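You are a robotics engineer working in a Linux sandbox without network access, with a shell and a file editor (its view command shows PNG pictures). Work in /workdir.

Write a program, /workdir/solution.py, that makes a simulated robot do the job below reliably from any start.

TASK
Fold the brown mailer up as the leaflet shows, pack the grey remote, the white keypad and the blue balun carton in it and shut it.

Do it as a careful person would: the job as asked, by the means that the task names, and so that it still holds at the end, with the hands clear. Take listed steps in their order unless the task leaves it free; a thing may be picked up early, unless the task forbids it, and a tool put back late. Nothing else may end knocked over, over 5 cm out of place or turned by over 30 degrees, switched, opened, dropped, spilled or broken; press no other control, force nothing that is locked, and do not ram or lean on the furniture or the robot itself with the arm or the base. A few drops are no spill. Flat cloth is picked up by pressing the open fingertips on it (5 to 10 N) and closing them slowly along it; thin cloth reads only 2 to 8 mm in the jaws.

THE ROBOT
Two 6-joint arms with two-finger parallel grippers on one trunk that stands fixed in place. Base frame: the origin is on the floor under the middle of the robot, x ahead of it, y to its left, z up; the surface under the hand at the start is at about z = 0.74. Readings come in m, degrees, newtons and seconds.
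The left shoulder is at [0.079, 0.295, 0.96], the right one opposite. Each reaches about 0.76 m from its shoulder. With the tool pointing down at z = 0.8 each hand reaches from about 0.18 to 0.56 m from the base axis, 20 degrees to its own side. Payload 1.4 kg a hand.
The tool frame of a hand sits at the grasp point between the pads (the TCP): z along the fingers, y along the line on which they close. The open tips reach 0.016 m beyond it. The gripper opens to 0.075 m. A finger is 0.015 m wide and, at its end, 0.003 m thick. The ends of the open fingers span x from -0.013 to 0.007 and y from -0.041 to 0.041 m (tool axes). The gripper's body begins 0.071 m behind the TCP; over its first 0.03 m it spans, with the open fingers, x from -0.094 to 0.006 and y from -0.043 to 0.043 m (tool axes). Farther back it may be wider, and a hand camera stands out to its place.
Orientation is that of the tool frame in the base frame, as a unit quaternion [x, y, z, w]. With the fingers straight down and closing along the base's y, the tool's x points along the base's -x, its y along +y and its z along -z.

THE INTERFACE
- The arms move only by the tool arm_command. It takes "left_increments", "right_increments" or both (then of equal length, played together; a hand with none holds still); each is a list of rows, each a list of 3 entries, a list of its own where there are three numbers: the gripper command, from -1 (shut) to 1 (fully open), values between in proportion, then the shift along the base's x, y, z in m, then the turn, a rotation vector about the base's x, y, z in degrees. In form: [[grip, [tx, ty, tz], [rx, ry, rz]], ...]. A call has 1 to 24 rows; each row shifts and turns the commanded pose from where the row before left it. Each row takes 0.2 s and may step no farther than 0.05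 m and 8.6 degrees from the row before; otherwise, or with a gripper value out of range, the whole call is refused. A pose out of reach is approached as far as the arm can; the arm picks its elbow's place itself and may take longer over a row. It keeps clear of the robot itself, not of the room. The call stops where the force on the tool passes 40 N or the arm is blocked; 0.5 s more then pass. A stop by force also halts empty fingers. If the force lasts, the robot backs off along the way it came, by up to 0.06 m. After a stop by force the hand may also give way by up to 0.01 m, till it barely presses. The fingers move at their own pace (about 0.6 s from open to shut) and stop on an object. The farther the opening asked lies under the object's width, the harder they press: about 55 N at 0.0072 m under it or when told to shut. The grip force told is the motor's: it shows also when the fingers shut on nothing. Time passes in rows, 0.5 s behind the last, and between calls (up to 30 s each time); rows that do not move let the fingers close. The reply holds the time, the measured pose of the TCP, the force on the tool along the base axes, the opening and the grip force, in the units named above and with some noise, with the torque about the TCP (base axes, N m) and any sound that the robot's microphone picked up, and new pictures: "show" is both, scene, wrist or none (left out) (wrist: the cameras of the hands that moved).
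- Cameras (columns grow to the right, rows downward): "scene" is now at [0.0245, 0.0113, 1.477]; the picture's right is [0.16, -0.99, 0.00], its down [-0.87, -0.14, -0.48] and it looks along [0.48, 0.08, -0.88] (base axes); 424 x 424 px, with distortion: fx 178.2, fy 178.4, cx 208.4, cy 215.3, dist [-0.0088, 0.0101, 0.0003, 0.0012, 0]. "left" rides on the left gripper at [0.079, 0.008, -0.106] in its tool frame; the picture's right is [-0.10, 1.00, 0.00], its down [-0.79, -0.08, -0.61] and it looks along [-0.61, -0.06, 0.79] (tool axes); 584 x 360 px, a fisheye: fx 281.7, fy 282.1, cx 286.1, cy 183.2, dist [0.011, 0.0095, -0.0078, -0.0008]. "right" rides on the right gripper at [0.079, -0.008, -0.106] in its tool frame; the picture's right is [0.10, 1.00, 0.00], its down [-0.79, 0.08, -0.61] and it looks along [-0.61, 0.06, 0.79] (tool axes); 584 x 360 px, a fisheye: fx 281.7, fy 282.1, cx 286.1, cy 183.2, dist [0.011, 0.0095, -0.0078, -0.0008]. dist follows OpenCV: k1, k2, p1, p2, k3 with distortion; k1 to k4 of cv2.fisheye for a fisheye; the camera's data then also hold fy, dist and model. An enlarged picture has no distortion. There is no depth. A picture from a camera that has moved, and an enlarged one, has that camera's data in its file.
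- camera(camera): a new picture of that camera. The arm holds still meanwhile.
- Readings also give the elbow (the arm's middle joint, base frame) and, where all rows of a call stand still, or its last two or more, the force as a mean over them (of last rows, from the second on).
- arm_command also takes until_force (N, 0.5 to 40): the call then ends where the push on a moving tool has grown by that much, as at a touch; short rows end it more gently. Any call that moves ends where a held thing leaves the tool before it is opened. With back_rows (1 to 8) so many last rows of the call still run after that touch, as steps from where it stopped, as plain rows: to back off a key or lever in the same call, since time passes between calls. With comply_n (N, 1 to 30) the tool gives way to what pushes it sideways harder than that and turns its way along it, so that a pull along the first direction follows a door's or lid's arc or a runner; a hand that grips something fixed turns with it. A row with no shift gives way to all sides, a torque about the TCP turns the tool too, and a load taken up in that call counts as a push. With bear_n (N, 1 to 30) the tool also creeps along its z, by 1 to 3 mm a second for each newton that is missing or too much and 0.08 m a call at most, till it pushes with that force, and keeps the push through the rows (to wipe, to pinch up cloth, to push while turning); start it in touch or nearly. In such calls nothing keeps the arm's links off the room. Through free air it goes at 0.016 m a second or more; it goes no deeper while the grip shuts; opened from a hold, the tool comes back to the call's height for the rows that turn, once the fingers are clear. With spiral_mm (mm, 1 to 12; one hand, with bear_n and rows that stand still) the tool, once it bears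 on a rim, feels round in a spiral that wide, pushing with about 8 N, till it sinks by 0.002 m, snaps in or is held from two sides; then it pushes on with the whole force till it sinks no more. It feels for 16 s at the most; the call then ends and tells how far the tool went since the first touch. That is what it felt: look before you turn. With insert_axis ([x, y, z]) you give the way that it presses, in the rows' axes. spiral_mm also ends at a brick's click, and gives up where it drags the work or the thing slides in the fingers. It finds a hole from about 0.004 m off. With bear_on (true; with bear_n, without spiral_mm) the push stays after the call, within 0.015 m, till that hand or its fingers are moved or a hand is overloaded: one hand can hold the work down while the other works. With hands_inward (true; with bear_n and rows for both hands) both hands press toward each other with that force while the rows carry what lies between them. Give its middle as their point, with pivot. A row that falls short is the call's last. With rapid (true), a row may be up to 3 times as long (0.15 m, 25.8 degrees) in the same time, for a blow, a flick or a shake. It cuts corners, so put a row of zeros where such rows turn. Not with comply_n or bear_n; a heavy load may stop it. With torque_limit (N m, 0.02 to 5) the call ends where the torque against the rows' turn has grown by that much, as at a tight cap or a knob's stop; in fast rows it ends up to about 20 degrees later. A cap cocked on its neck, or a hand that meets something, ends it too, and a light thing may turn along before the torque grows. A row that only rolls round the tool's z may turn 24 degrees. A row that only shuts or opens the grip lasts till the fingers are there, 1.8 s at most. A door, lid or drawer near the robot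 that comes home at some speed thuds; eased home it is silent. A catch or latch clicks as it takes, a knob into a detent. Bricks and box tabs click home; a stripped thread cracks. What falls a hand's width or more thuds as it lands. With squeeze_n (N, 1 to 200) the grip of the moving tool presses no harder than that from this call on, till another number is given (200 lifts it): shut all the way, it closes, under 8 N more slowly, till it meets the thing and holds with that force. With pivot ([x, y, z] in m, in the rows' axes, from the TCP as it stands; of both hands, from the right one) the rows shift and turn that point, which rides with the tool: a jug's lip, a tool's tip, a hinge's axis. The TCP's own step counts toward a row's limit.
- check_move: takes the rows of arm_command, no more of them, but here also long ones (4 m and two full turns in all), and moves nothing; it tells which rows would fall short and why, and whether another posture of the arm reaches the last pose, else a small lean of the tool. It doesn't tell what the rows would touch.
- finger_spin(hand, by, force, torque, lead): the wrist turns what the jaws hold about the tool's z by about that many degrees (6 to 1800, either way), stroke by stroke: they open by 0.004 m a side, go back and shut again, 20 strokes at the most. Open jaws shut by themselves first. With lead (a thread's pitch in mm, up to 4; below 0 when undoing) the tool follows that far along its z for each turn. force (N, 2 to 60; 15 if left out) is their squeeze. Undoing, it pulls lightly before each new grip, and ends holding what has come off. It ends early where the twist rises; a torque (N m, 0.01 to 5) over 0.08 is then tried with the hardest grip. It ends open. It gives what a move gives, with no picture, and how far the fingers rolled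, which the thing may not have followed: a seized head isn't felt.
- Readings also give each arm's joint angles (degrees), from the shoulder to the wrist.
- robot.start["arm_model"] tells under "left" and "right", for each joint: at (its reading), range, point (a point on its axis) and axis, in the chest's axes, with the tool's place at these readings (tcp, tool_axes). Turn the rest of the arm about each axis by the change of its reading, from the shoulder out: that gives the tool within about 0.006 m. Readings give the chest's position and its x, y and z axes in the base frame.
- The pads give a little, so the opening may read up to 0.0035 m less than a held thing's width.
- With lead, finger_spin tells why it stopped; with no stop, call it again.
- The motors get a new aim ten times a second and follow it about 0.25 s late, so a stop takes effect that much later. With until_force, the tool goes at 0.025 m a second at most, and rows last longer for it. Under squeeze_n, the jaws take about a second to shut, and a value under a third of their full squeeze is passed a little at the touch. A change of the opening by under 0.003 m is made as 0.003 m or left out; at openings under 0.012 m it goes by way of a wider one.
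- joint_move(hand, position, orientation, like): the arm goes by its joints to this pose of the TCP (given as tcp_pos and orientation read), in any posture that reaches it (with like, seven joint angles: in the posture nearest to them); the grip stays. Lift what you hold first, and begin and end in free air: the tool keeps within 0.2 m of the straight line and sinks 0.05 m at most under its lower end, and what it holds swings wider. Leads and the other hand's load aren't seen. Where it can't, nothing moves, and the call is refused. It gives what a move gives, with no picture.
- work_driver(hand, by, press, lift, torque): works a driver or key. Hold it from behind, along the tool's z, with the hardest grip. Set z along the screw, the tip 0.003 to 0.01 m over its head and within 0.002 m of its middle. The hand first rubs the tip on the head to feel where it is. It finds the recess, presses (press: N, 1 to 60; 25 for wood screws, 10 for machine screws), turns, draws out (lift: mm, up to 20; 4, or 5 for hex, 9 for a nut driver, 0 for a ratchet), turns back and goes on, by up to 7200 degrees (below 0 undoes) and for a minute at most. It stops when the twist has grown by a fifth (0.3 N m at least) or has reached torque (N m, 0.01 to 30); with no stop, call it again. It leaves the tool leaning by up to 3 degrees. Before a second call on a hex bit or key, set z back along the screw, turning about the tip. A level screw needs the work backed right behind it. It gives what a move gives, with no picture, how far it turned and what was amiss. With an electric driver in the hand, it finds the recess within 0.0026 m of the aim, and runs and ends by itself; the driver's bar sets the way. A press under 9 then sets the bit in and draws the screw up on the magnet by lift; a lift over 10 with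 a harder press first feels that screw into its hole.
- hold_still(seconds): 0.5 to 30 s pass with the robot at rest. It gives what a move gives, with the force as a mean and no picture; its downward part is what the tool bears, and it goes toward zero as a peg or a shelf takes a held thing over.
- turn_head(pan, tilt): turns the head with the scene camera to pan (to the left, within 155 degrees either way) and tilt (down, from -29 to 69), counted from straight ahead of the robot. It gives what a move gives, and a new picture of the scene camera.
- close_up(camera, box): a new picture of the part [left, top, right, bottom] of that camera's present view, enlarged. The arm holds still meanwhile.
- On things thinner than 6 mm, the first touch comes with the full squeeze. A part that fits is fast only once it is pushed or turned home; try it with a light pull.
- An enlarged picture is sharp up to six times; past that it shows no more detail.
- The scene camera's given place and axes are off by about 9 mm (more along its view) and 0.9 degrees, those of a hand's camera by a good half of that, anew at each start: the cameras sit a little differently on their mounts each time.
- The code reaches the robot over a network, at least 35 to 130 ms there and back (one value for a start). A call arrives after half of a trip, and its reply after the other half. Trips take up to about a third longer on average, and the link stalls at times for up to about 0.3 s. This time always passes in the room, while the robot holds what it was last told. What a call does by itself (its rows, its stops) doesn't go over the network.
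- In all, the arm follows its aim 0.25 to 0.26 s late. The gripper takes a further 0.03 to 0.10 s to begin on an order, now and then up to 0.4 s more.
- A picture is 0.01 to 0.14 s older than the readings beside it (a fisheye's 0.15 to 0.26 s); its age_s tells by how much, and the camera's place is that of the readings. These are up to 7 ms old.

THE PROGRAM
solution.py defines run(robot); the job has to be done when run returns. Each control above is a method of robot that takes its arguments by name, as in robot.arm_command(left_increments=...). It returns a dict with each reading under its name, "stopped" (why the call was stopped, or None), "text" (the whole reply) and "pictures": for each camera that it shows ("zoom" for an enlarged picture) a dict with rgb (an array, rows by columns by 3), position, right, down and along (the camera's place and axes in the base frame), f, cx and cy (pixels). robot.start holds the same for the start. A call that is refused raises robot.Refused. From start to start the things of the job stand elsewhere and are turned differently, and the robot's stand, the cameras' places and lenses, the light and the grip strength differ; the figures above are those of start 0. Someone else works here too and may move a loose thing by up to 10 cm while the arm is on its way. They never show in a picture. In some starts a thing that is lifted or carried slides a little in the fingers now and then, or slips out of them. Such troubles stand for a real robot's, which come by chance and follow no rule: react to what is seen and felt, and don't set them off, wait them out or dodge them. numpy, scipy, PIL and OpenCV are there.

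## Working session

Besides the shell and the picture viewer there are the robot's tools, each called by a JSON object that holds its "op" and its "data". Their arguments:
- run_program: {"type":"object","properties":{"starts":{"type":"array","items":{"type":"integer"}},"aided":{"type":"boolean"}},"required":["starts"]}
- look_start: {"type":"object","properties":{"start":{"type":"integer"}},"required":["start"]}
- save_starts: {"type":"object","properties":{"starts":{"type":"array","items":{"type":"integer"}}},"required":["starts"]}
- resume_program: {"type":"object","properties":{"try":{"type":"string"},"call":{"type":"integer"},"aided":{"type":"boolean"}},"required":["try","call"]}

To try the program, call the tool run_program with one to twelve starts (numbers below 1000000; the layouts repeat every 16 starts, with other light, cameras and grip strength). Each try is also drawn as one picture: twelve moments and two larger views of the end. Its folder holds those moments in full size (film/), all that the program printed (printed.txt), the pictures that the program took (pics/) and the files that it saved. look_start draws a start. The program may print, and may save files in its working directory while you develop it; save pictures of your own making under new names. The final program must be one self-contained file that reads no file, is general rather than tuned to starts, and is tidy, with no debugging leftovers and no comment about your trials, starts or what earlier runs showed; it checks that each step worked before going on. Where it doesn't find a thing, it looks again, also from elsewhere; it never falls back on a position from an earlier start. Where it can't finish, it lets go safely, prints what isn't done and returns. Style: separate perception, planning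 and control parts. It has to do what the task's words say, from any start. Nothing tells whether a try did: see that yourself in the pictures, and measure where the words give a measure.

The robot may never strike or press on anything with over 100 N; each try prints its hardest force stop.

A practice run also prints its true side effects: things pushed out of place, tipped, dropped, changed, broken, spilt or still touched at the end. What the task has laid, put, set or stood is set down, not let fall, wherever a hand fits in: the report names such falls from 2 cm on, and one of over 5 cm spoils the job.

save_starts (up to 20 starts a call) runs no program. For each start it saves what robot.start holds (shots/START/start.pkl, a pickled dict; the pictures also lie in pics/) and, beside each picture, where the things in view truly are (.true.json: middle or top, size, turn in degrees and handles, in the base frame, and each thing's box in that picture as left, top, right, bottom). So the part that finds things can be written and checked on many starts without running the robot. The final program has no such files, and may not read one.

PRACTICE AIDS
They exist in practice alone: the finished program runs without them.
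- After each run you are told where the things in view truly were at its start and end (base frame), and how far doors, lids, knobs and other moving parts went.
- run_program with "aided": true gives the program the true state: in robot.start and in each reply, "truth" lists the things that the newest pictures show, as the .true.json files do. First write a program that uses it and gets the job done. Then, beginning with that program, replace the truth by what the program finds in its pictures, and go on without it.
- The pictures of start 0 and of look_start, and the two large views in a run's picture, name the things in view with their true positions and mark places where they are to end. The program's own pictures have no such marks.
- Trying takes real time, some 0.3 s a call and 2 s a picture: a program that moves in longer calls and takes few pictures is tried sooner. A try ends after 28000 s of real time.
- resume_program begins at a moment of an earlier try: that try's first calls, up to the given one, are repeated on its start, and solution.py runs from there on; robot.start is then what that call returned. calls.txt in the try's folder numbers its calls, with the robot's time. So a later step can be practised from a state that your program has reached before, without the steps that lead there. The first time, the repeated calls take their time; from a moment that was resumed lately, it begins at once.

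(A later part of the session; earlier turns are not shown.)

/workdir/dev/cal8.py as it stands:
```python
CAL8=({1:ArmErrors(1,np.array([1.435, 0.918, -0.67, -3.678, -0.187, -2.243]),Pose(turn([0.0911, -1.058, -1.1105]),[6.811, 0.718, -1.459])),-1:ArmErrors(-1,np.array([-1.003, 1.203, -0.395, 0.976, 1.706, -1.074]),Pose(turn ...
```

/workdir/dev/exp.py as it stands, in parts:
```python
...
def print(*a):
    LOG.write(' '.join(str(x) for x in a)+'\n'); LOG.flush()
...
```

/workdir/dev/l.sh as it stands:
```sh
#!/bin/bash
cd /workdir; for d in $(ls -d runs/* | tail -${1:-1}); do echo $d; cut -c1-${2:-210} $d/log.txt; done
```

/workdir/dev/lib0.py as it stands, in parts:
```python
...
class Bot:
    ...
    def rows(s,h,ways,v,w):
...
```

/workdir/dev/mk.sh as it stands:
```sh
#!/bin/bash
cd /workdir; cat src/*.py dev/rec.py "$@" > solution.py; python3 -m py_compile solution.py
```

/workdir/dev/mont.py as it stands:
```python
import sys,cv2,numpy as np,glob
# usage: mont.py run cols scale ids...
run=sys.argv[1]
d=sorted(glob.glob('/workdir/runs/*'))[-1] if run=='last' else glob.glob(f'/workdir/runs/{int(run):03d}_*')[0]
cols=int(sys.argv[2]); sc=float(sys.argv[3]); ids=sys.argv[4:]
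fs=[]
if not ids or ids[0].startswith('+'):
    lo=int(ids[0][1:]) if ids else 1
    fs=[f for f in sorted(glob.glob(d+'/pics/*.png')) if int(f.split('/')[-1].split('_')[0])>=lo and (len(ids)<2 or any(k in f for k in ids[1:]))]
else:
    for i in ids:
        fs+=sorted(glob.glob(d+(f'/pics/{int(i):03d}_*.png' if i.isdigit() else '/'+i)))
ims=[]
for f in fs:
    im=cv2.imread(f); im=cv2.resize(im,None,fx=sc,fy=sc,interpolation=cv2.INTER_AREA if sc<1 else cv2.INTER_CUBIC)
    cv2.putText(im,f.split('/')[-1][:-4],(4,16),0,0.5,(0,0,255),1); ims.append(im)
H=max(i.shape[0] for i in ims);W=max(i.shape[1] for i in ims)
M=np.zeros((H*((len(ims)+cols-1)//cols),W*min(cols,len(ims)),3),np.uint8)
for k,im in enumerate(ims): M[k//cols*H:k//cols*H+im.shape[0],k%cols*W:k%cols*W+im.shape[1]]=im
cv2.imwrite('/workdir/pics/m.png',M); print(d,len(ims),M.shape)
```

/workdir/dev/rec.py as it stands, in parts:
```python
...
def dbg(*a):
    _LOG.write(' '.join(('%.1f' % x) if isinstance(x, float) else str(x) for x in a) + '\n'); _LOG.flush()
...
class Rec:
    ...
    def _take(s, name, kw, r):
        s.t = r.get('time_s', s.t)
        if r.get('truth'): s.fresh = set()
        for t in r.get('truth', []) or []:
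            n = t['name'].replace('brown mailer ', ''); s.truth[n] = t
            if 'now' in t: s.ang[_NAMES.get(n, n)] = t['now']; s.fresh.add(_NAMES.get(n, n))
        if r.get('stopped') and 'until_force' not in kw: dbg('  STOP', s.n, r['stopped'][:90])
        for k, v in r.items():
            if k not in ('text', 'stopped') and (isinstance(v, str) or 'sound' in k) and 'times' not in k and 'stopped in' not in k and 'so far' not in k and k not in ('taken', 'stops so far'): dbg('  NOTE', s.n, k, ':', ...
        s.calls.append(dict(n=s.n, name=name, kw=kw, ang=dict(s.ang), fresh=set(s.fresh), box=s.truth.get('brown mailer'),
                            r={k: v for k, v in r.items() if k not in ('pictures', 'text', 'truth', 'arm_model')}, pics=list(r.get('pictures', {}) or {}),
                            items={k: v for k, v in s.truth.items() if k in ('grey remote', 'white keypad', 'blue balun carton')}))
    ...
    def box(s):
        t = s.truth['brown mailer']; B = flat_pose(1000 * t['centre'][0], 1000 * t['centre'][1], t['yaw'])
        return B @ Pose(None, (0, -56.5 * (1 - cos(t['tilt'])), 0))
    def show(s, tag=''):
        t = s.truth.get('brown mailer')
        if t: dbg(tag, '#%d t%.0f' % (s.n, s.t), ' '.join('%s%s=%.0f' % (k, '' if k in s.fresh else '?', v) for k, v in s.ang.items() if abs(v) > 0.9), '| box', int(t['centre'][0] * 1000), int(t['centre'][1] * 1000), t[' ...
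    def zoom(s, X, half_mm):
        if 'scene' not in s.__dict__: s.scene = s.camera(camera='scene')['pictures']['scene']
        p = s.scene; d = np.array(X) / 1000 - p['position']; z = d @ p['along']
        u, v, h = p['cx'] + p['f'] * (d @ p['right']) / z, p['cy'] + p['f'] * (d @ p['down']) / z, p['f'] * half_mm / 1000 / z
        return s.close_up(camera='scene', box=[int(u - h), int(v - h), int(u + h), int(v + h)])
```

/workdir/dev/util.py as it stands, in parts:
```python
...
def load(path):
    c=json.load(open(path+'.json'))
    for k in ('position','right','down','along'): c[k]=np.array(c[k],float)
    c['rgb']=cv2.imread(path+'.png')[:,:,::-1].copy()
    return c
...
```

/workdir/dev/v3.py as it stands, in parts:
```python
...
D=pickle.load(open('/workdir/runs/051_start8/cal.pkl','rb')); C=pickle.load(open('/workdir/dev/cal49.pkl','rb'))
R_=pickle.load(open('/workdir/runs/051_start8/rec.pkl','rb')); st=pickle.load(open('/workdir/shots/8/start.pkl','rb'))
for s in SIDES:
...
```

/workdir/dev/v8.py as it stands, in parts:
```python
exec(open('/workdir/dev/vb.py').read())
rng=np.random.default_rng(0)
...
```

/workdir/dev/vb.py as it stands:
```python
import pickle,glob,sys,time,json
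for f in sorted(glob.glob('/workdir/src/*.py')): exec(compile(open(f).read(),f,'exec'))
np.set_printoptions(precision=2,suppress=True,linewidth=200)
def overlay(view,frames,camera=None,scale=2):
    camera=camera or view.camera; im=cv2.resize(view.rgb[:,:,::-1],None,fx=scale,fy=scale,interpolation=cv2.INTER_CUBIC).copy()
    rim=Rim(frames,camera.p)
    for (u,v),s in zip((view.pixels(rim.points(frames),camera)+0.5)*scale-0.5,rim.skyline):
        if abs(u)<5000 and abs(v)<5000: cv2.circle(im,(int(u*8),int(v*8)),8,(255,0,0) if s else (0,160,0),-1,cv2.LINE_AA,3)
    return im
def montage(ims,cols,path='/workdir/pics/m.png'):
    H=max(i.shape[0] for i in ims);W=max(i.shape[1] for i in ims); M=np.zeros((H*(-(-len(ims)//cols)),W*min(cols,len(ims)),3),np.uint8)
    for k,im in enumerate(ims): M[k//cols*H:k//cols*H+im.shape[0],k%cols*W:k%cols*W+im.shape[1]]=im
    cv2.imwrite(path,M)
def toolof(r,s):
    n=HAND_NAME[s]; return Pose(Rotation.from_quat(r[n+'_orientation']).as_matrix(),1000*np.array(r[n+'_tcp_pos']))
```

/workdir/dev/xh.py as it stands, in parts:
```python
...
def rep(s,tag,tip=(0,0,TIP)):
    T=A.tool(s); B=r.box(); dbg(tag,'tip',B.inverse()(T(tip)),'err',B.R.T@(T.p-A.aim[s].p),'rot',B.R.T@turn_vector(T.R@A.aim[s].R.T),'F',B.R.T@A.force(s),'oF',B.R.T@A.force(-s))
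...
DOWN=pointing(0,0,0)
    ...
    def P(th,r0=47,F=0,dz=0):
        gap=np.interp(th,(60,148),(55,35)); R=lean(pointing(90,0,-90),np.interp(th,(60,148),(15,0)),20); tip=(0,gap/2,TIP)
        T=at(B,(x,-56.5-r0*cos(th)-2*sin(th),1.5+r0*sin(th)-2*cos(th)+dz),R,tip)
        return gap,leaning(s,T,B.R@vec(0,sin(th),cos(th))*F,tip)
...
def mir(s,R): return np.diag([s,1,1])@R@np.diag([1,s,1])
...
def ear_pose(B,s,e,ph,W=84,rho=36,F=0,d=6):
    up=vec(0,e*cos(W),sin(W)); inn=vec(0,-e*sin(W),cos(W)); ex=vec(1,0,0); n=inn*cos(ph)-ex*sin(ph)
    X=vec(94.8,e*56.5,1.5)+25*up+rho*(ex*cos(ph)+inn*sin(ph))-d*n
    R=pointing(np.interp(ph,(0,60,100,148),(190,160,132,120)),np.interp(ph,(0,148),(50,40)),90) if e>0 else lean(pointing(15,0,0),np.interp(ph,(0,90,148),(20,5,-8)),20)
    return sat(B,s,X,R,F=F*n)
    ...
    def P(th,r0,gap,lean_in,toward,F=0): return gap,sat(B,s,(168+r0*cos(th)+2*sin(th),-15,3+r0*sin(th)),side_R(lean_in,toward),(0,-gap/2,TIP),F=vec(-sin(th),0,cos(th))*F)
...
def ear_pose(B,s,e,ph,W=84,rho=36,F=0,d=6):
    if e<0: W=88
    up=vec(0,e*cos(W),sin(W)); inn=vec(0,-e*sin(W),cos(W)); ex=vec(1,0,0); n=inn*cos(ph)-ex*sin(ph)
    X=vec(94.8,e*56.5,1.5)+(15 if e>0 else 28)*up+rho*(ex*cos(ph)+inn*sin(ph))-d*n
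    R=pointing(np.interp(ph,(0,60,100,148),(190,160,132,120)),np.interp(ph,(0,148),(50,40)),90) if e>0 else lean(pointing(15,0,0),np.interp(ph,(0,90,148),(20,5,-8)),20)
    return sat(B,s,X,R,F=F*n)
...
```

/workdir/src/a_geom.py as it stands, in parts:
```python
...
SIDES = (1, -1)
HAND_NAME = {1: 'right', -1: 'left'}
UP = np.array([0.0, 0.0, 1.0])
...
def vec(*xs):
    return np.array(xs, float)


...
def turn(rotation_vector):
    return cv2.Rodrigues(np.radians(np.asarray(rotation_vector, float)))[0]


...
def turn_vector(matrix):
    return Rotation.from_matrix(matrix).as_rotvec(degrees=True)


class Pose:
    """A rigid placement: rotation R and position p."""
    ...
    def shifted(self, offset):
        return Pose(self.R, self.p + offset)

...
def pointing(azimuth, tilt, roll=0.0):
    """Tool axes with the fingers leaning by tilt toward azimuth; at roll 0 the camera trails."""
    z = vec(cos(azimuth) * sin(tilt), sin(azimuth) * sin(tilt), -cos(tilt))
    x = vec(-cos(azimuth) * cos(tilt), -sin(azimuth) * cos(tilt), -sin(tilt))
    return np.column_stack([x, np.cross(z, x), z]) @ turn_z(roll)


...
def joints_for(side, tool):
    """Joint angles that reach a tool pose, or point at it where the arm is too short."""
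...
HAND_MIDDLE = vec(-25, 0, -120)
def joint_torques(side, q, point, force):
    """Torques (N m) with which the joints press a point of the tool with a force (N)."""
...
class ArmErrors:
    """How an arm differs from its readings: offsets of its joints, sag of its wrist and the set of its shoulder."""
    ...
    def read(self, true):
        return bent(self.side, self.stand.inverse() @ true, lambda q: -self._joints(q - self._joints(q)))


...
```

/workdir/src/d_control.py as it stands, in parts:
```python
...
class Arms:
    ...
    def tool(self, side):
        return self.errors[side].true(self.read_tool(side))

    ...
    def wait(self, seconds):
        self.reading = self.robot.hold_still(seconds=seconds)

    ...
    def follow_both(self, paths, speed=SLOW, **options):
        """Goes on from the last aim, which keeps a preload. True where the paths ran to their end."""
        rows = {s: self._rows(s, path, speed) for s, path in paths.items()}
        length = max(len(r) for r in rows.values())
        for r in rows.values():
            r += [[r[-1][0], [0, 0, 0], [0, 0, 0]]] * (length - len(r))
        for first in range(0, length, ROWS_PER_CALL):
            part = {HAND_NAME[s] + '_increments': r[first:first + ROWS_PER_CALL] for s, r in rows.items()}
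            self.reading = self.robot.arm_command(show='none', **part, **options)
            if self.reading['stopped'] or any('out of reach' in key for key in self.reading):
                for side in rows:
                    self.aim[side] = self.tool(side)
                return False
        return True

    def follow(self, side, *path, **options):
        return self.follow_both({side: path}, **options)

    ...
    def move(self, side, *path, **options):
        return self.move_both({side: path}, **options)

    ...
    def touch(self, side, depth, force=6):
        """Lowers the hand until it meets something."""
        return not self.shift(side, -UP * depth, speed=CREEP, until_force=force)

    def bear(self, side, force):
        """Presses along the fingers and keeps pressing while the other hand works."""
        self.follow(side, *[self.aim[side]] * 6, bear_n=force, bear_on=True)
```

View /workdir/pics/m.png

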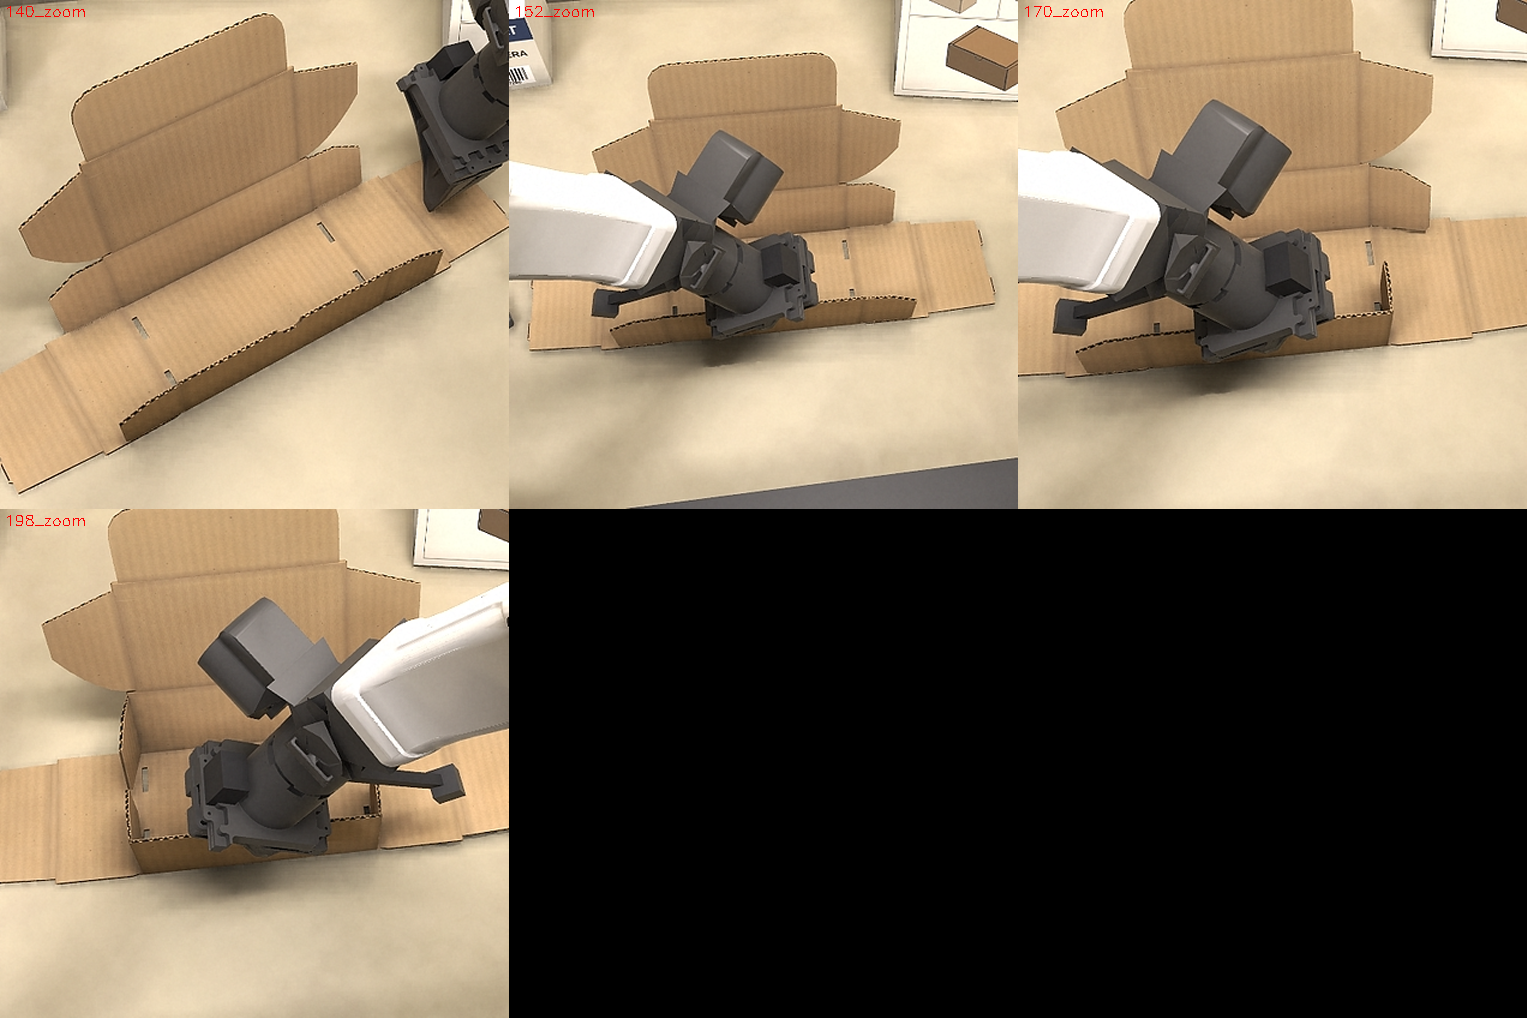

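```bash
cd /workdir; cat > dev/x5.py <<'E'
def body():
    r.camera(camera='scene'); r.show('start'); B=r.box(); s=e=1; P=lambda *a,**k: ear_pose(B,s,e,*a,**k)
    A.move(s,0,P(-15,rho=85).shifted(UP*70),P(-15,rho=85)); r.show('a'); A.move(s,P(-10,d=12)); r.show('b'); rep(s,''); r.zoom(B((110,60,50)),110)
    for ph in (15,30,45,60,75):
        A.follow(s,P(ph,F=2.5),speed=80); r.show(ph); rep(s,''); r.zoom(B((110,60,50)),110)
E
dev/mk.sh dev/cal8.py dev/xh.py dev/x5.py; grep -n "" runs/053_start8/calls.txt | sed -n '118,124p' | cut -c1-100
```

```text
118:118 208.6 s arm_command
119:119 209.6 s arm_command
120:120 209.6 s camera
121:121 209.7 s close_up
122:122 212.1 s arm_command
123:123 213.1 s arm_command
124:124 214.6 s arm_command
```

{"op": "resume_program", "data": {"try": "053_start8", "call": 120, "aided": true}}

```text
start 8: the program ran to its end; ended at 219 s after 16 calls; force stops 0; side effects: spares box front is still touched; spares box right back ear is still touched; picture: runs/054_start8/film.png
truly, at the start (base frame, m): brown mailer middle [0.404, -0.056, 0.741], turned -81.0 degrees; grey remote middle [0.433, 0.285, 0.748], turned -63.0 degrees; brown mailer inside top [0.408, -0.055, 0.743], turned -81.0 degrees; white keypad middle [0.31, -0.368, 0.748], turned 151.0 degrees; blue balun carton middle [0.486, -0.356, 0.748], turned 136.0 degrees; brown mailer left front ear middle [0.298, 0.049, 0.741], turned to -0.0 degrees (shut 90.0, open 0.0); brown mailer right front ear middle [0.334, -0.188, 0.741], turned to -0.0 degrees (shut 90.0, open 0.0); brown mailer left outer wall middle [0.384, 0.075, 0.741], turned to -0.0 degrees (shut 90.0, open 0.0); brown mailer left wall top middle [0.378, 0.111, 0.741],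 turned to 0.0 degrees (shut 90.0, open 0.0); brown mailer front wall middle [0.315, -0.069, 0.741], turned to 0.0 degrees (shut 90.0, open 0.0); brown mailer right wall top middle [0.429, -0.223, 0.741], turned to 0.0 degrees (shut 90.0, open 0.0); brown mailer right inner wall middle [0.435, -0.259, 0.741], turned to 0.0 degrees (shut 90.0, open 0.0); brown mailer left inner wall middle [0.372, 0.147, 0.741], turned to 0.0 degrees (shut 90.0, open 0.0); brown mailer right outer wall middle [0.424, -0.186, 0.741], turned to -0.0 degrees (shut 90.0, open 0.0); brown mailer left back ear middle [0.473, 0.076, 0.741], turned to 0.0 degrees (shut 90.0, open 0.0); brown mailer right back ear middle [0.509, -0.161, 0.741], turned to 0.0 degrees (shut 90.0, open 0.0)
truly, at the end (base frame, m): brown mailer middle [0.393, -0.008, 0.742], turned -92.0 degrees; grey remote middle [0.432, 0.288, 0.748], turned -66.0 degrees; brown mailer inside top [0.397, -0.008, 0.744], turned -92.0 degrees; white keypad middle [0.31, -0.368, 0.748], turned 151.0 degrees; blue balun carton middle [0.486, -0.356, 0.748], turned 136.0 degrees; brown mailer front wall middle [0.336, -0.007, 0.775], turned to 88.8 degrees (shut 90.0, open 0.0); brown mailer right back ear middle [0.43, -0.11, 0.778], turned to 77.0 degrees (shut 90.0, open 0.0); brown mailer right outer wall middle [0.389, -0.14, 0.742], turned to 0.5 degrees (shut 90.0, open 0.0); brown mailer right wall top middle [0.388, -0.177, 0.742], turned to 0.3 degrees (shut 90.0, open 0.0); brown mailer right front ear middle [0.332, -0.126, 0.773], turned to -0.6 degrees (shut 90.0, open 0.0); brown mailer right inner wall middle [0.386, -0.213, 0.742], turned to 0.4 degrees (shut 90.0, open 0.0); brown mailer right lid wing middle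 [0.468, -0.123, 0.861], turned to 0.1 degrees (shut 90.0, open 0.0); brown mailer left front ear middle [0.34, 0.113, 0.775], turned to -0.6 degrees (shut 90.0, open 0.0); brown mailer back wall middle [0.457, -0.011, 0.775], turned to 77.2 degrees (shut 90.0, open 0.0); brown mailer left outer wall middle [0.398, 0.124, 0.743], turned to 0.0 degrees (shut 90.0, open 0.0); brown mailer lid middle [0.471, -0.012, 0.862], turned to 5.6 degrees (shut 90.0, open 0.0)
truly, parts that move: brown mailer left front ear turns from 90 (shut) to 0 (open) degrees: -0 at the start, -0.6 to -0 on the way, -0.6 at the end; brown mailer right front ear turns from 90 (shut) to 0 (open) degrees: -0 at the start, -0.6 to -0 on the way, -0.6 at the end; brown mailer left outer wall turns from 90 (shut) to 0 (open) degrees: -0 at the start, -0 to 0.1 on the way, 0 at the end; brown mailer left wall top turns from 90 (shut) to 0 (open) degrees: 0 at the start, 0 to 0 on the way, 0 at the end; brown mailer front wall turns from 90 (shut) to 0 (open) degrees: 0 at the start, 0 to 88.8 on the way, 88.8 at the end; brown mailer right wall top turns from 90 (shut) to 0 (open) degrees: 0 at the start, -0.8 to 0.3 on the way, 0.3 at the end; brown mailer right inner wall turns from 90 (shut) to 0 (open) degrees: 0 at the start, 0 to 0.9 on the way, 0.4 at the end; brown mailer left inner wall turns from 90 (shut) to 0 (open) degrees: 0 at the start, 0 to 0 on the way, 0 at the end
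```

```bash
cd /workdir; dev/l.sh; python3 dev/mont.py last 3 1.2 +153 zoom
```

```text
runs/054_start8
start #2 t211 front=86 back=78 lid=6 | box 402 -10 -91.0 tilt 1
a #3 t213 front=86 back=78 lid=6 | box 401 -10 -91.0 tilt 1
b #4 t214 front=88 back=77 lid=6 bearR=2 | box 399 -4 -89.0 tilt 1
 tip [143.4  65.7   4.6] err [ 6.4 -8.2 -9.8] rot [-0.9 -0.8  1.3] F [5.9 4.6 0. ] oF [-4.3 -2.6  3.7]
15 #7 t215 front=88 back=77 lid=6 bearR=23 | box 396 -7 -91.0 
 tip [133.6  52.1   7.3] err [  1.1  -4.6 -10.6] rot [ 0.6 -0.1  1.5] F [ 0.6  5.7 -4.3] oF [-2.7 -3.   2.2]
30 #9 t216 front=88 back=77 lid=6 bearR=34 | box 394 -8 -92.0 
 tip [128.1  47.2  11.5] err [ 0.7 -4.5 -8.1] rot [0.9 0.4 1.9] F [ 0.9  4.  -4. ] oF [-1.7 -2.4  1.5]
45 #11 t217 front=89 back=77 lid=6 bearR=47 | box 393 -8 -92.0 
 tip [123.2  40.9  13.3] err [ 0.8 -3.4 -7.5] rot [0.8 0.1 1.9] F [ 1.8  3.5 -3.3] oF [-2.3 -2.9  2.1]
60 #13 t218 front=89 back=77 lid=6 bearR=62 | box 393 -8 -92.0 
 tip [115.9  35.1  13.1] err [ 0.2 -2.6 -8.5] rot [ 0.7 -0.2  1.6] F [ 1.1  5.2 -3.5] oF [-2.7 -3.6  1.8]
75 #15 t219 front=89 back=77 lid=6 bearR=78 | box 393 -8 -92.0 
 tip [108.2  26.9  13.1] err [ 0.7 -6.1 -9.1] rot [ 0.5 -0.5  2. ] F [ 0.5  3.  -3. ] oF [-1.8 -2.2  3.1]
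/workdir/runs/054_start8 6 (1018, 1527, 3)
```

View /workdir/pics/m.png

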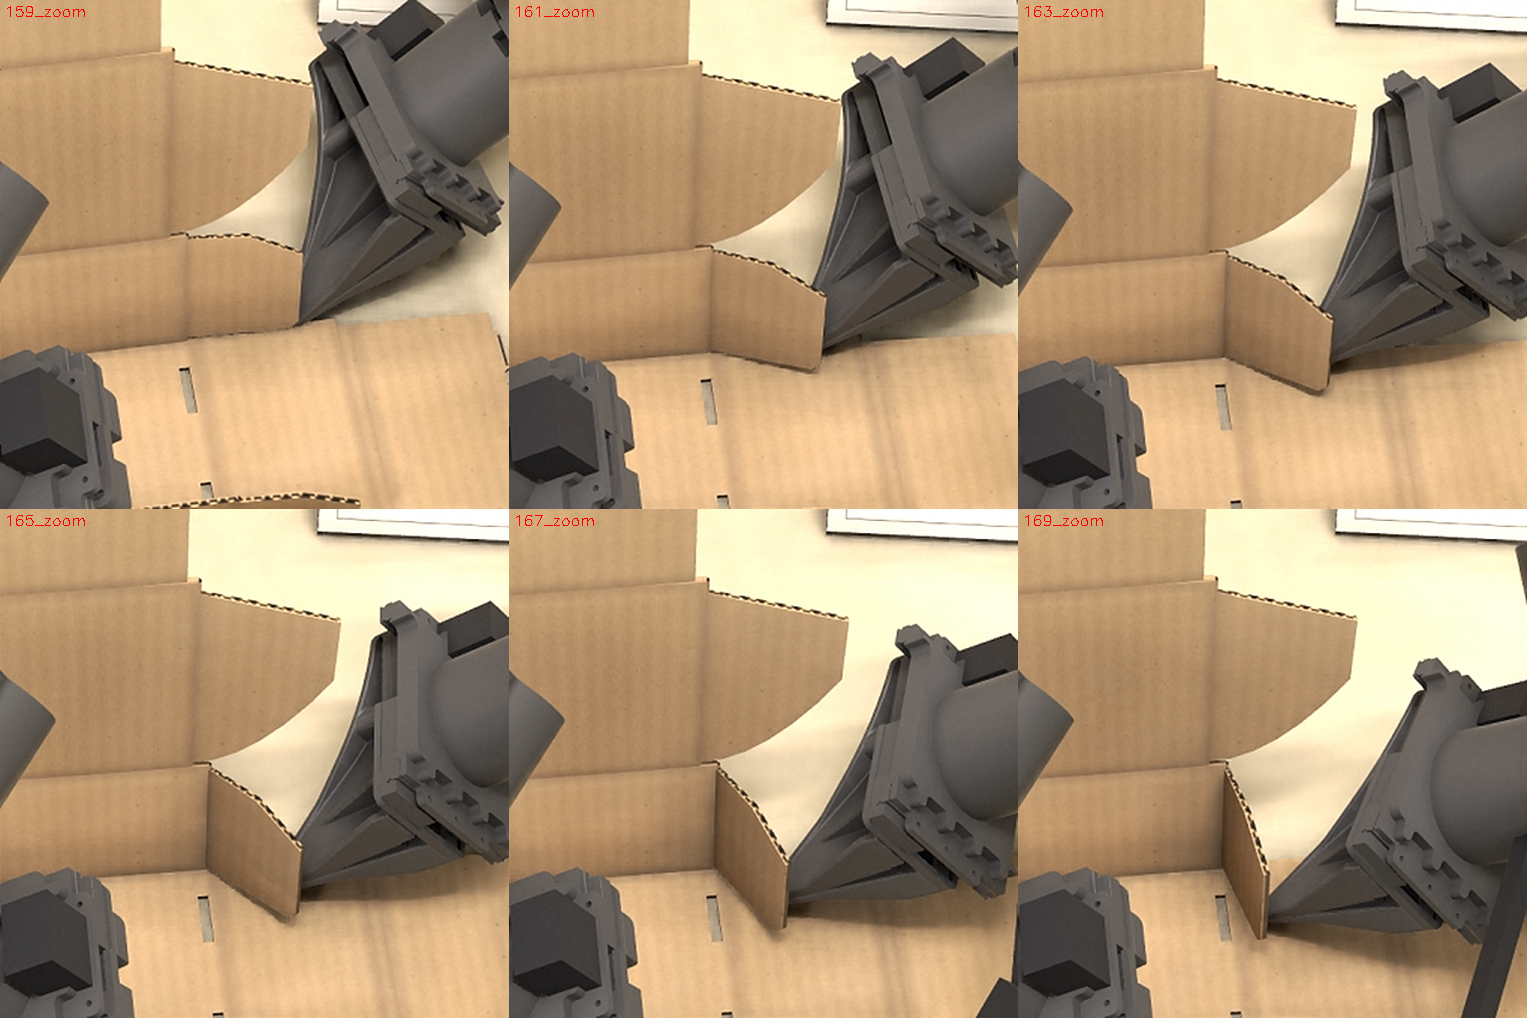

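```bash
cd /workdir; cat > dev/v9.py <<'E'
exec(open('/workdir/dev/vb.py').read())
R_=pickle.load(open('/workdir/runs/051_start8/rec.pkl','rb')); rows=[]
for s in SIDES:
    n=HAND_NAME[s]; cmd=toolof(R_[0]['r'],s); traj=[joints_for(s,cmd)]; data=[]
    for c in R_[1:]:
        if c['name']=='arm_command' and n+'_increments' in c['kw']:
            for g,t,w in c['kw'][n+'_increments']:
                cmd=Pose(turn(w)@cmd.R,cmd.p+1000*np.array(t)); traj.append(joints_for(s,cmd))
            data.append([len(traj)-1,joints_for(s,toolof(c['r'],s)),None])
        elif c['name']=='hold_still' and data and data[-1][2] is None: data[-1][2]=joints_for(s,toolof(c['r'],s))
    traj=np.array(traj); data=[d for d in data if d[2] is not None][:22]; I=[d[0] for d in data]; E=np.array([d[2]-traj[d[0]] for d in data]); print('settling',np.abs([d[2]-d[1] for d in data]).max(0))
    row=[]
    for j in range(6):
        best=None
        for db in np.arange(0.05,4,0.05):
            x=traj[0,j]; X=[]
            for q in traj[:,j]: x=np.clip(x,q-db,q+db); X.append(x-q)
            X=np.array(X)[I]; g=np.array([joint_torques(s,traj[i],HAND_MIDDLE,9.81*UP)[j] for i in I]); Am=np.c_[np.ones(len(I)),g]; co=np.linalg.lstsq(Am,E[:,j]-X,rcond=None)[0]; r=(E[:,j]-X-Am@co).std()
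            if best is None or r<best[0]: best=(r,db,co,X)
        print(s,j+1,'std %.2f -> %.2f db %.2f'%(E[:,j].std(),best[0],best[1]),best[2])
        im=np.full((250,280,3),255,np.uint8); x=traj[I,j]; y=E[:,j]; sc=100/np.abs(y).max(); cv2.line(im,(0,125),(280,125),(200,200,200))
        for a,b,c in zip(x,y,best[3]): cv2.circle(im,(int(15+250*(a-x.min())/np.ptp(x)),int(125-sc*b)),4,(0,0,255) if c<-.9*best[1] else (255,0,0) if c>.9*best[1] else (0,160,0),-1)
        cv2.putText(im,'s%d j%d max %.2f'%(s,j+1,np.abs(y).max()),(5,15),0,0.5,(0,0,0)); cv2.rectangle(im,(0,0),(279,249),(0,0,0)); rows.append(im)
montage(rows,6)
E
python3 dev/v9.py
```

```text
settling [0.24 0.42 0.6  1.45 1.53 1.51]
1 1 std 0.21 -> 0.22 db 0.05 [-0.17  0.  ]
1 2 std 0.32 -> 0.29 db 0.15 [0.13 0.01]
1 3 std 0.47 -> 0.45 db 0.05 [-0.83 -0.27]
1 4 std 0.63 -> 0.36 db 0.55 [0.21 0.09]
1 5 std 0.48 -> 0.14 db 0.40 [-0.1  -0.71]
1 6 std 0.48 -> 0.19 db 0.45 [-0.19  1.81]
settling [0.27 0.29 0.4  1.89 2.04 1.59]
-1 1 std 0.15 -> 0.15 db 0.05 [-0.  0.]
-1 2 std 0.35 -> 0.28 db 0.25 [-0.21 -0.01]
-1 3 std 0.41 -> 0.32 db 0.25 [-2.14 -0.78]
-1 4 std 0.54 -> 0.30 db 0.45 [ 0.3  -0.05]
-1 5 std 0.49 -> 0.21 db 0.45 [ 0.04 -0.2 ]
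-1 6 std 0.43 -> 0.14 db 0.45 [-0.   0.3]
```

View /workdir/pics/m.png

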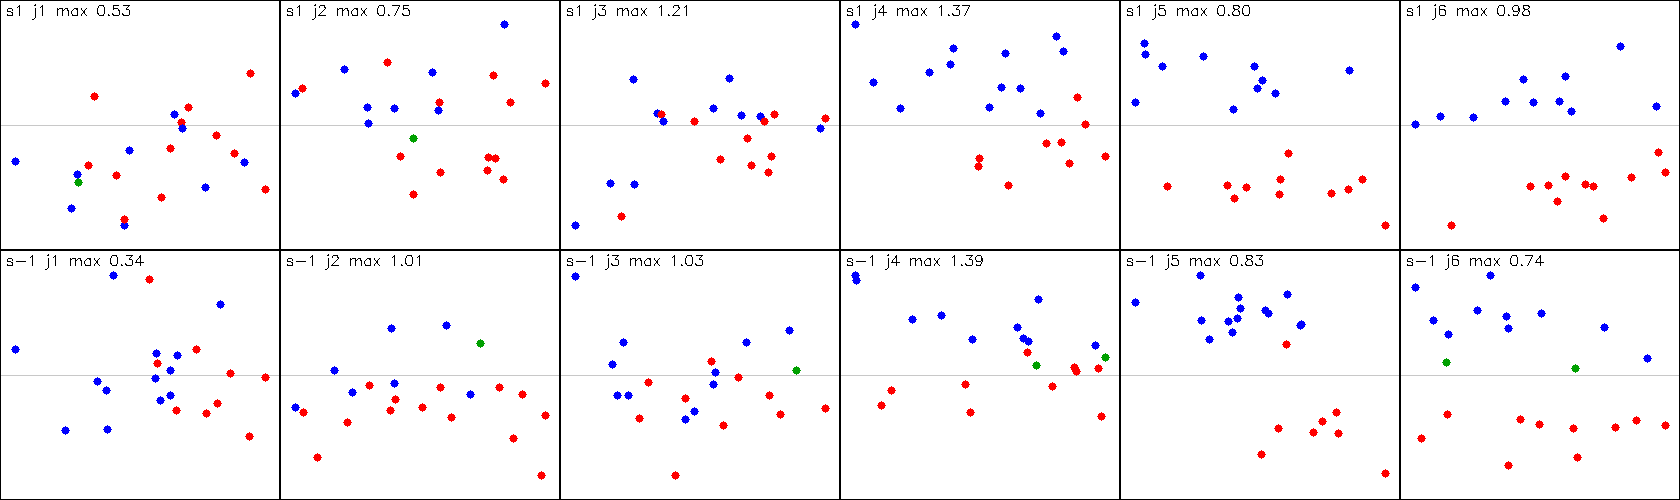

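```bash
cd /workdir; cat > dev/x5.py <<'E'
def body():
    A.errors={s:ArmErrors(s) for s in SIDES}; A.aim={s:A.tool(s) for s in SIDES}; rng=np.random.default_rng(0)
    def err(s,tag): A.wait(1); dbg(tag,s,A.tool(s).p-A.aim[s].p,turn_vector(A.tool(s).R@A.aim[s].R.T))
    for k in range(44):
        A.follow_both({s:[Pose(turn(rng.uniform(-1,1,3)*(14,6,14))@mir(s,pointing(20+(k>22)*40,20,0)),vec(400,-s*190,850)+rng.uniform(-1,1,3)*(60,50,35))] for s in SIDES},speed=70); A.wait(0.7)
    s=1; H=Pose(DOWN,(420,-130,800)); A.follow(s,0,H); err(s,'base')
    for F in (6,12):
        A.touch(s,60,F); dbg('stop at',A.tool(s).p); A.wait(1); dbg('later',A.tool(s).p); A.follow(s,H); err(s,'after touch %d'%F)
    A.reading=r.joint_move(hand='right',position=(H.p/1000).tolist(),orientation=Rotation.from_matrix(H.R).as_quat().tolist()); err(s,'joint_move')
    for d in ((30,0,0),(-30,0,0),(0,30,0),(0,-30,0),(0,0,30),(0,0,-30)): A.follow(s,H.shifted(d),H); err(s,d)
    A.touch(s,60,9); A.bear(s,15); dbg('bear',A.tool(s).p,A.aim[s].p,A.reading['text'][-300:]); A.follow(s,H); err(s,'after bear')
E
dev/mk.sh dev/cal8.py dev/xh.py dev/x5.py
```

```text
(no output)
```

{"op": "resume_program", "data": {"try": "051_start8", "call": 1, "aided": true}}

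```text
start 8: the program ran to its end; ended at 200 s after 123 calls; force stops 0; side effects: none; picture: runs/055_start8/film.png
truly, at the start (base frame, m): brown mailer middle [0.404, -0.056, 0.741], turned -81.0 degrees; grey remote middle [0.433, 0.285, 0.748], turned -63.0 degrees; brown mailer inside top [0.408, -0.055, 0.743], turned -81.0 degrees; white keypad middle [0.31, -0.368, 0.748], turned 151.0 degrees; blue balun carton middle [0.486, -0.356, 0.748], turned 136.0 degrees; brown mailer left front ear middle [0.298, 0.049, 0.741], turned to -0.0 degrees (shut 90.0, open 0.0); brown mailer right front ear middle [0.334, -0.188, 0.741], turned to -0.0 degrees (shut 90.0, open 0.0); brown mailer left outer wall middle [0.384, 0.075, 0.741], turned to -0.0 degrees (shut 90.0, open 0.0); brown mailer left wall top middle [0.378, 0.111, 0.741], turned to 0.0 degrees (shut 90.0, open 0.0); brown mailer front wall middle [0.315, -0.069, 0.741], turned to 0.0 degrees (shut 90.0, open 0.0); brown mailer right wall top middle [0.429, -0.223, 0.741], turned to 0.0 degrees (shut 90.0, open 0.0); brown mailer right inner wall middle [0.435, -0.259, 0.741], turned to 0.0 degrees (shut 90.0, open 0.0); brown mailer left inner wall middle [0.372, 0.147, 0.741], turned to 0.0 degrees (shut 90.0, open 0.0); brown mailer right outer wall middle [0.424, -0.186, 0.741], turned to -0.0 degrees (shut 90.0, open 0.0); brown mailer left back ear middle [0.473, 0.076, 0.741], turned to 0.0 degrees (shut 90.0, open 0.0); brown mailer right back ear middle [0.509, -0.161, 0.741], turned to 0.0 degrees (shut 90.0, open 0.0)
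truly, at the end (base frame, m): brown mailer middle [0.404, -0.056, 0.741], turned -81.0 degrees; grey remote middle [0.433, 0.285, 0.748], turned -63.0 degrees; brown mailer inside top [0.408, -0.055, 0.743], turned -81.0 degrees; white keypad middle [0.31, -0.368, 0.748], turned 151.0 degrees; blue balun carton middle [0.486, -0.356, 0.748], turned 136.0 degrees; brown mailer right outer wall middle [0.424, -0.186, 0.742], turned to 0.0 degrees (shut 90.0, open 0.0); brown mailer right back ear middle [0.509, -0.161, 0.742], turned to 0.0 degrees (shut 90.0, open 0.0); brown mailer right wall top middle [0.429, -0.223, 0.742], turned to -0.0 degrees (shut 90.0, open 0.0); brown mailer right front ear middle [0.334, -0.188, 0.742], turned to 0.0 degrees (shut 90.0, open 0.0); brown mailer back wall middle [0.493, -0.042, 0.742], turned to 0.0 degrees (shut 90.0, open 0.0); brown mailer front wall middle [0.315, -0.069, 0.742], turned to 0.0 degrees (shut 90.0, open 0.0); brown mailer right inner wall middle [0.435, -0.259, 0.742], turned to -0.0 degrees (shut 90.0, open 0.0); brown mailer left inner wall middle [0.372, 0.147, 0.741], turned to -0.0 degrees (shut 90.0, open 0.0); brown mailer left wall top middle [0.378, 0.111, 0.741], turned to -0.0 degrees (shut 90.0, open 0.0); brown mailer left outer wall middle [0.384, 0.075, 0.741], turned to -0.0 degrees (shut 90.0, open 0.0); brown mailer lid middle [0.58, -0.029, 0.742], turned to -0.0 degrees (shut 90.0, open 0.0)
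truly, parts that move: brown mailer left front ear turns from 90 (shut) to 0 (open) degrees: -0 at the start, -0 to -0 on the way, -0 at the end; brown mailer right front ear turns from 90 (shut) to 0 (open) degrees: -0 at the start, -0 to -0 on the way, 0 at the end; brown mailer left outer wall turns from 90 (shut) to 0 (open) degrees: -0 at the start, -0 to -0 on the way, -0 at the end; brown mailer left wall top turns from 90 (shut) to 0 (open) degrees: 0 at the start, 0 to 0 on the way, -0 at the end; brown mailer front wall turns from 90 (shut) to 0 (open) degrees: 0 at the start, 0 to 0 on the way, 0 at the end; brown mailer right wall top turns from 90 (shut) to 0 (open) degrees: 0 at the start, 0 to 0 on the way, -0 at the end; brown mailer right inner wall turns from 90 (shut) to 0 (open) degrees: 0 at the start, 0 to 0 on the way, -0 at the end; brown mailer left inner wall turns from 90 (shut) to 0 (open) degrees: 0 at the start, 0 to 0 on the way, -0 at the end
```

```bash
cd /workdir; dev/l.sh 1 400; d=$(ls -d runs/* | tail -1); sed -i "s#runs/051_start8#$d#; s/\[:22\]/[:44]/" dev/v9.py; python3 dev/v9.py
```

```text
runs/055_start8
  NOTE 2 left hand out of reach, approached as far as the arm can : row 14 (row 14: joint 6 at its end (1 is at the shoulder); short by 0.012 m and 7.0 degrees)
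  NOTE 4 left hand out of reach, approached as far as the arm can : row 1 (row 1: joint 6 at its end (1 is at the shoulder); short by 0.007 m and 7.0 degrees)
  NOTE 6 left hand out of reach, approached as far as the arm can : row 1 (row 1: joint 6 at its end (1 is at the shoulder); short by 0.009 m and 8.0 degrees)
  NOTE 8 left hand out of reach, approached as far as the arm can : row 1 (row 1: joint 6 at its end (1 is at the shoulder); short by 0.007 m and 7.0 degrees)
  NOTE 10 left hand out of reach, approached as far as the arm can : row 1 (row 1: joint 6 at its end (1 is at the shoulder); short by 0.009 m and 7.0 degrees)
  NOTE 12 left hand out of reach, approached as far as the arm can : row 1 (row 1: joint 6 at its end (1 is at the shoulder); short by 0.005 m and 7.0 degrees)
  NOTE 15 left hand out of reach, approached as far as the arm can : row 7 (row 7: joint 6 at its end (1 is at the shoulder); short by 0.002 m and 4.0 degrees)
  NOTE 17 left hand out of reach, approached as far as the arm can : row 6 (row 6: joint 4 at its end (1 is at the shoulder); short by 0.003 m and 8.0 degrees)
  NOTE 19 left hand out of reach, approached as far as the arm can : row 2 (row 2: joint 4 at its end (1 is at the shoulder); short by 0.002 m and 8.0 degrees)
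  NOTE 21 left hand out of reach, approached as far as the arm can : row 7 (row 7: joint 6 at its end (1 is at the shoulder); short by 0.005 m and 6.0 degrees)
  NOTE 24 left hand out of reach, approached as far as the arm can : row 7 (row 7: joint 6 at its end (1 is at the shoulder); short by 0.001 m and 5.0 degrees)
  NOTE 27 left hand out of reach, approached as far as the arm can : row 7 (row 7: joint 6 at its end (1 is at the shoulder); short by 0.002 m and 8.0 degrees)
  NOTE 29 left hand out of reach, approached as far as the arm can : row 15 (row 15: joint 4 at its end (1 is at the shoulder); short by 0.003 m and 4.0 degrees)
  NOTE 31 left hand out of reach, approached as far as the arm can : row 16 (row 16: joint 6 at its end (1 is at the shoulder); short by 0.002 m and 8.0 degrees)
  NOTE 33 left hand out of reach, approached as far as the arm can : row 1 (row 1: joint 6 at its end (1 is at the shoulder); short by 0.013 m and 7.0 degrees)
  NOTE 35 left hand out of reach, approached as far as the arm can : row 10 (row 10: joint 4 at its end (1 is at the shoulder); short by 0.002 m and 5.0 degrees)
  NOTE 37 left hand out of reach, approached as far as the arm can : row 11 (row 11: joint 6 at its end (1 is at the shoulder); short by 0.004 m and 8.0 degrees)
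  NOTE 40 left hand out of reach, approached as far as the arm can : row 8 (row 8: joint 6 at its end (1 is at the shoulder); short by 0.003 m and 8.0 degrees)
  NOTE 43 left hand out of reach, approached as far as the arm can : row 7 (row 7: joint 6 at its end (1 is at the shoulder); short by 0.001 m and 7.0 degrees)
  NOTE 46 left hand out of reach, approached as far as the arm can : row 7 (row 7: joint 6 at its end (1 is at the shoulder); short by 0.002 m and 6.0 degrees)
  NOTE 48 left hand out of reach, approached as far as the arm can : row 1 (row 1: joint 6 at its end (1 is at the shoulder); short by 0.007 m and 8.0 degrees)
  NOTE 50 left hand out of reach, approached as far as the arm can : row 11 (row 11: joint 4 at its end (1 is at the shoulder); short by 0.001 m and 5.0 degrees)
  NOTE 52 left hand out of reach, approached as far as the arm can : row 10 (row 10: joint 4 at its end (1 is at the shoulder); short by 0.003 m and 4.0 degrees)
  NOTE 54 left hand out of reach, approached as far as the arm can : row 1 (row 1: joint 4, 6 at its end (1 is at the shoulder); short by 0.004 m and 3.0 degrees)
  NOTE 56 left hand out of reach, approached as far as the arm can : row 1 (row 1: joint 4, 6 at its end (1 is at the shoulder); short by 0.008 m and 4.0 degrees)
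  NOTE 58 left hand out of reach, approached as far as the arm can : row 1 (row 1: joint 4, 6 at its end (1 is at the shoulder); short by 0.012 m and 5.0 degrees)
  NOTE 60 left hand out of reach, approached as far as the arm can : row 1 (row 1: joint 6 at its end (1 is at the shoulder); short by 0.009 m and 3.0 degrees)
  NOTE 62 left hand out of reach, approached as far as the arm can : row 1 (row 1: joint 6 at its end (1 is at the shoulder); short by 0.014 m and 4.0 degrees)
  NOTE 64 left hand out of reach, approached as far as the arm can : row 1 (row 1: joint 6 at its end (1 is at the shoulder); short by 0.011 m and 3.0 degrees)
  NOTE 66 left hand out of reach, approached as far as the arm can : row 1 (row 1: joint 6 at its end (1 is at the shoulder); short by 0.011 m and 4.0 degrees)
  NOTE 68 left hand out of reach, approached as far as the arm can : row 1 (row 1: joint 6 at its end (1 is at the shoulder); short by 0.012 m and 5.0 degrees)
  NOTE 70 left hand out of reach, approached as far as the arm can : row 2 (row 2: joint 6 at its end (1 is at the shoulder); short by 0.011 m and 3.0 degrees)
  NOTE 72 left hand out of reach, approached as far as the arm can : row 1 (row 1: joint 6 at its end (1 is at the shoulder); short by 0.013 m and 6.0 degrees)
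  NOTE 74 left hand out of reach, approached as far as the arm can : row 1 (row 1: joint 6 at its end (1 is at the shoulder); short by 0.01 m and 2.0 degrees)
  NOTE 76 left hand out of reach, approached as far as the arm can : row 1 (row 1: joint 6 at its end (1 is at the shoulder); short by 0.01 m and 8.0 degrees)
  NOTE 78 left hand out of reach, approached as far as the arm can : row 1 (row 1: joint 6 at its end (1 is at the shoulder); short by 0.012 m and 5.0 degrees)
  NOTE 80 left hand out of reach, approached as far as the arm can : row 1 (row 1: joint 6 at its end (1 is at the shoulder); short by 0.012 m and 5.0 degrees)
  NOTE 82 left hand out of reach, approached as far as the arm can : row 1 (row 1: joint 6 at its end (1 is at the shoulder); short by 0.013 m and 8.0 degrees)
  NOTE 84 left hand out of reach, approached as far as the arm can : row 1 (row 1: joint 6 at its end (1 is at the shoulder); short by 0.012 m and 3.0 degrees)
  NOTE 86 left hand out of reach, approached as far as the arm can : row 1 (row 1: joint 6 at its end (1 is at the shoulder); short by 0.012 m and 4.0 degrees)
  NOTE 88 left hand out of reach, approached as far as the arm can : row 1 (row 1: joint 6 at its end (1 is at the shoulder); short by 0.014 m and 5.0 degrees)
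  NOTE 90 left hand out of reach, approached as far as the arm can : row 2 (row 2: joint 6 at its end (1 is at the shoulder); short by 0.01 m and 2.0 degrees)
  NOTE 92 left hand out of reach, approached as far as the arm can : row 1 (row 1: joint 6 at its end (1 is at the shoulder); short by 0.013 m and 5.0 degrees)
  NOTE 94 left hand out of reach, approached as far as the arm can : row 1 (row 1: joint 6 at its end (1 is at the shoulder); short by 0.01 m and 5.0 degrees)
base 1 [-1.1 -1.1 -0.3] [0.3 0.  0.5]
stop at [ 415.4 -133.   757.7]
later [ 415.7 -133.1  757.6]
after touch 6 1 [ 1.6  0.6 -3.6] [ 0.3 -0.2  0.3]
stop at [ 420.9 -129.5  757.4]
later [ 421.3 -129.5  757.5]
after touch 12 1 [ 0.6  1.  -3. ] [ 0.1 -0.3  0.1]
joint_move 1 [ 0.7  0.7 -1.5] [ 0.1 -0.1  0.2]
(30, 0, 0) 1 [-1.7 -1.9 -1.7] [-0.2  0.6  0.5]
(-30, 0, 0) 1 [ 0.7  1.1 -1.4] [ 0.2 -0.4 -0.3]
(0, 30, 0) 1 [-3.  -1.1 -3.1] [-0.2  0.6 -0.3]
(0, -30, 0) 1 [ 0.4  0.7 -1.4] [ 0.2 -0.4  0.5]
(0, 0, 30) 1 [-2.4 -1.4 -0.8] [-0.   0.1  0.3]
(0, 0, -30) 1 [-1.4 -0.5 -4.7] [-0.   0.   0.3]
bear [ 417.2 -130.3  755.7] [ 418.1 -130.3  757.7] ngles: [22.9, 50.2, 0.0, 85.1, 45.1, 89.9, 22.5]
right_elbow: [0.2648, -0.213, 1.1291]
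right joints allow a turn about the tool's z of: [90.0, -140.0]
chest position: [-0.0002, -0.0002, 0.9601]
chest axes: [[1.0, 0.0, 0.0002], [0.0, 1.0, -0.0001], [-0.0002, 0.0001, 1.0]]
head pan, tilt: [-6.9, 61.4]
after bear 1 [  0.1  -0.9 -13.6] [ 0.2 -0.2  0.2]
settling [0.3  0.19 0.29 0.87 0.7  1.1 ]
1 1 std 3.81 -> 3.73 db 2.10 [6.98 0.  ]
1 2 std 16.41 -> 7.79 db 3.95 [76.19 29.85]
1 3 std 26.69 -> 24.81 db 3.95 [135.46  20.34]
1 4 std 20.37 -> 14.62 db 2.95 [-48.01 -54.34]
1 5 std 8.49 -> 7.21 db 3.95 [ -1.74 -14.73]
1 6 std 114.26 -> 76.26 db 3.95 [  12.05 1779.45]
settling [0.09 0.26 0.39 0.34 0.21 0.75]
-1 1 std 19.35 -> 17.22 db 3.95 [12.77  0.  ]
-1 2 std 19.52 -> 15.26 db 1.60 [-155.05  -22.18]
-1 3 std 15.25 -> 14.28 db 3.95 [74.41  8.3 ]
-1 4 std 15.06 -> 9.47 db 3.95 [  8.29 -33.52]
-1 5 std 17.44 -> 13.19 db 3.95 [ -4.92 -71.53]
-1 6 std 149.47 -> 124.13 db 0.05 [  43.96 1170.24]
```

```bash
cd /workdir; python3 - <<'E'
s=open('dev/rec.py').read()
s=s.replace("k not in ('taken', 'stops so far'): dbg(","k not in ('taken', 'stops so far') and s.__dict__.setdefault('notes', []).append(k) is None and (s.notes.count(k) < 4 or k == 'heard'): dbg(")
open('dev/rec.py','w').write(s)
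E
cat > dev/x5.py <<'E'
def body():
    A.errors={s:ArmErrors(s) for s in SIDES}; A.aim={s:A.tool(s) for s in SIDES}; rng=np.random.default_rng(0)
    for k in range(44):
        A.follow_both({s:[Pose(turn(rng.uniform(-1,1,3)*(14,6,14))@pointing(s*(20+(k>22)*40),22,0),vec(430,-s*190,850)+rng.uniform(-1,1,3)*(60,50,35))] for s in SIDES},speed=70); A.wait(0.7)
E
dev/mk.sh dev/cal8.py dev/xh.py dev/x5.py
```

```text
(no output)
```

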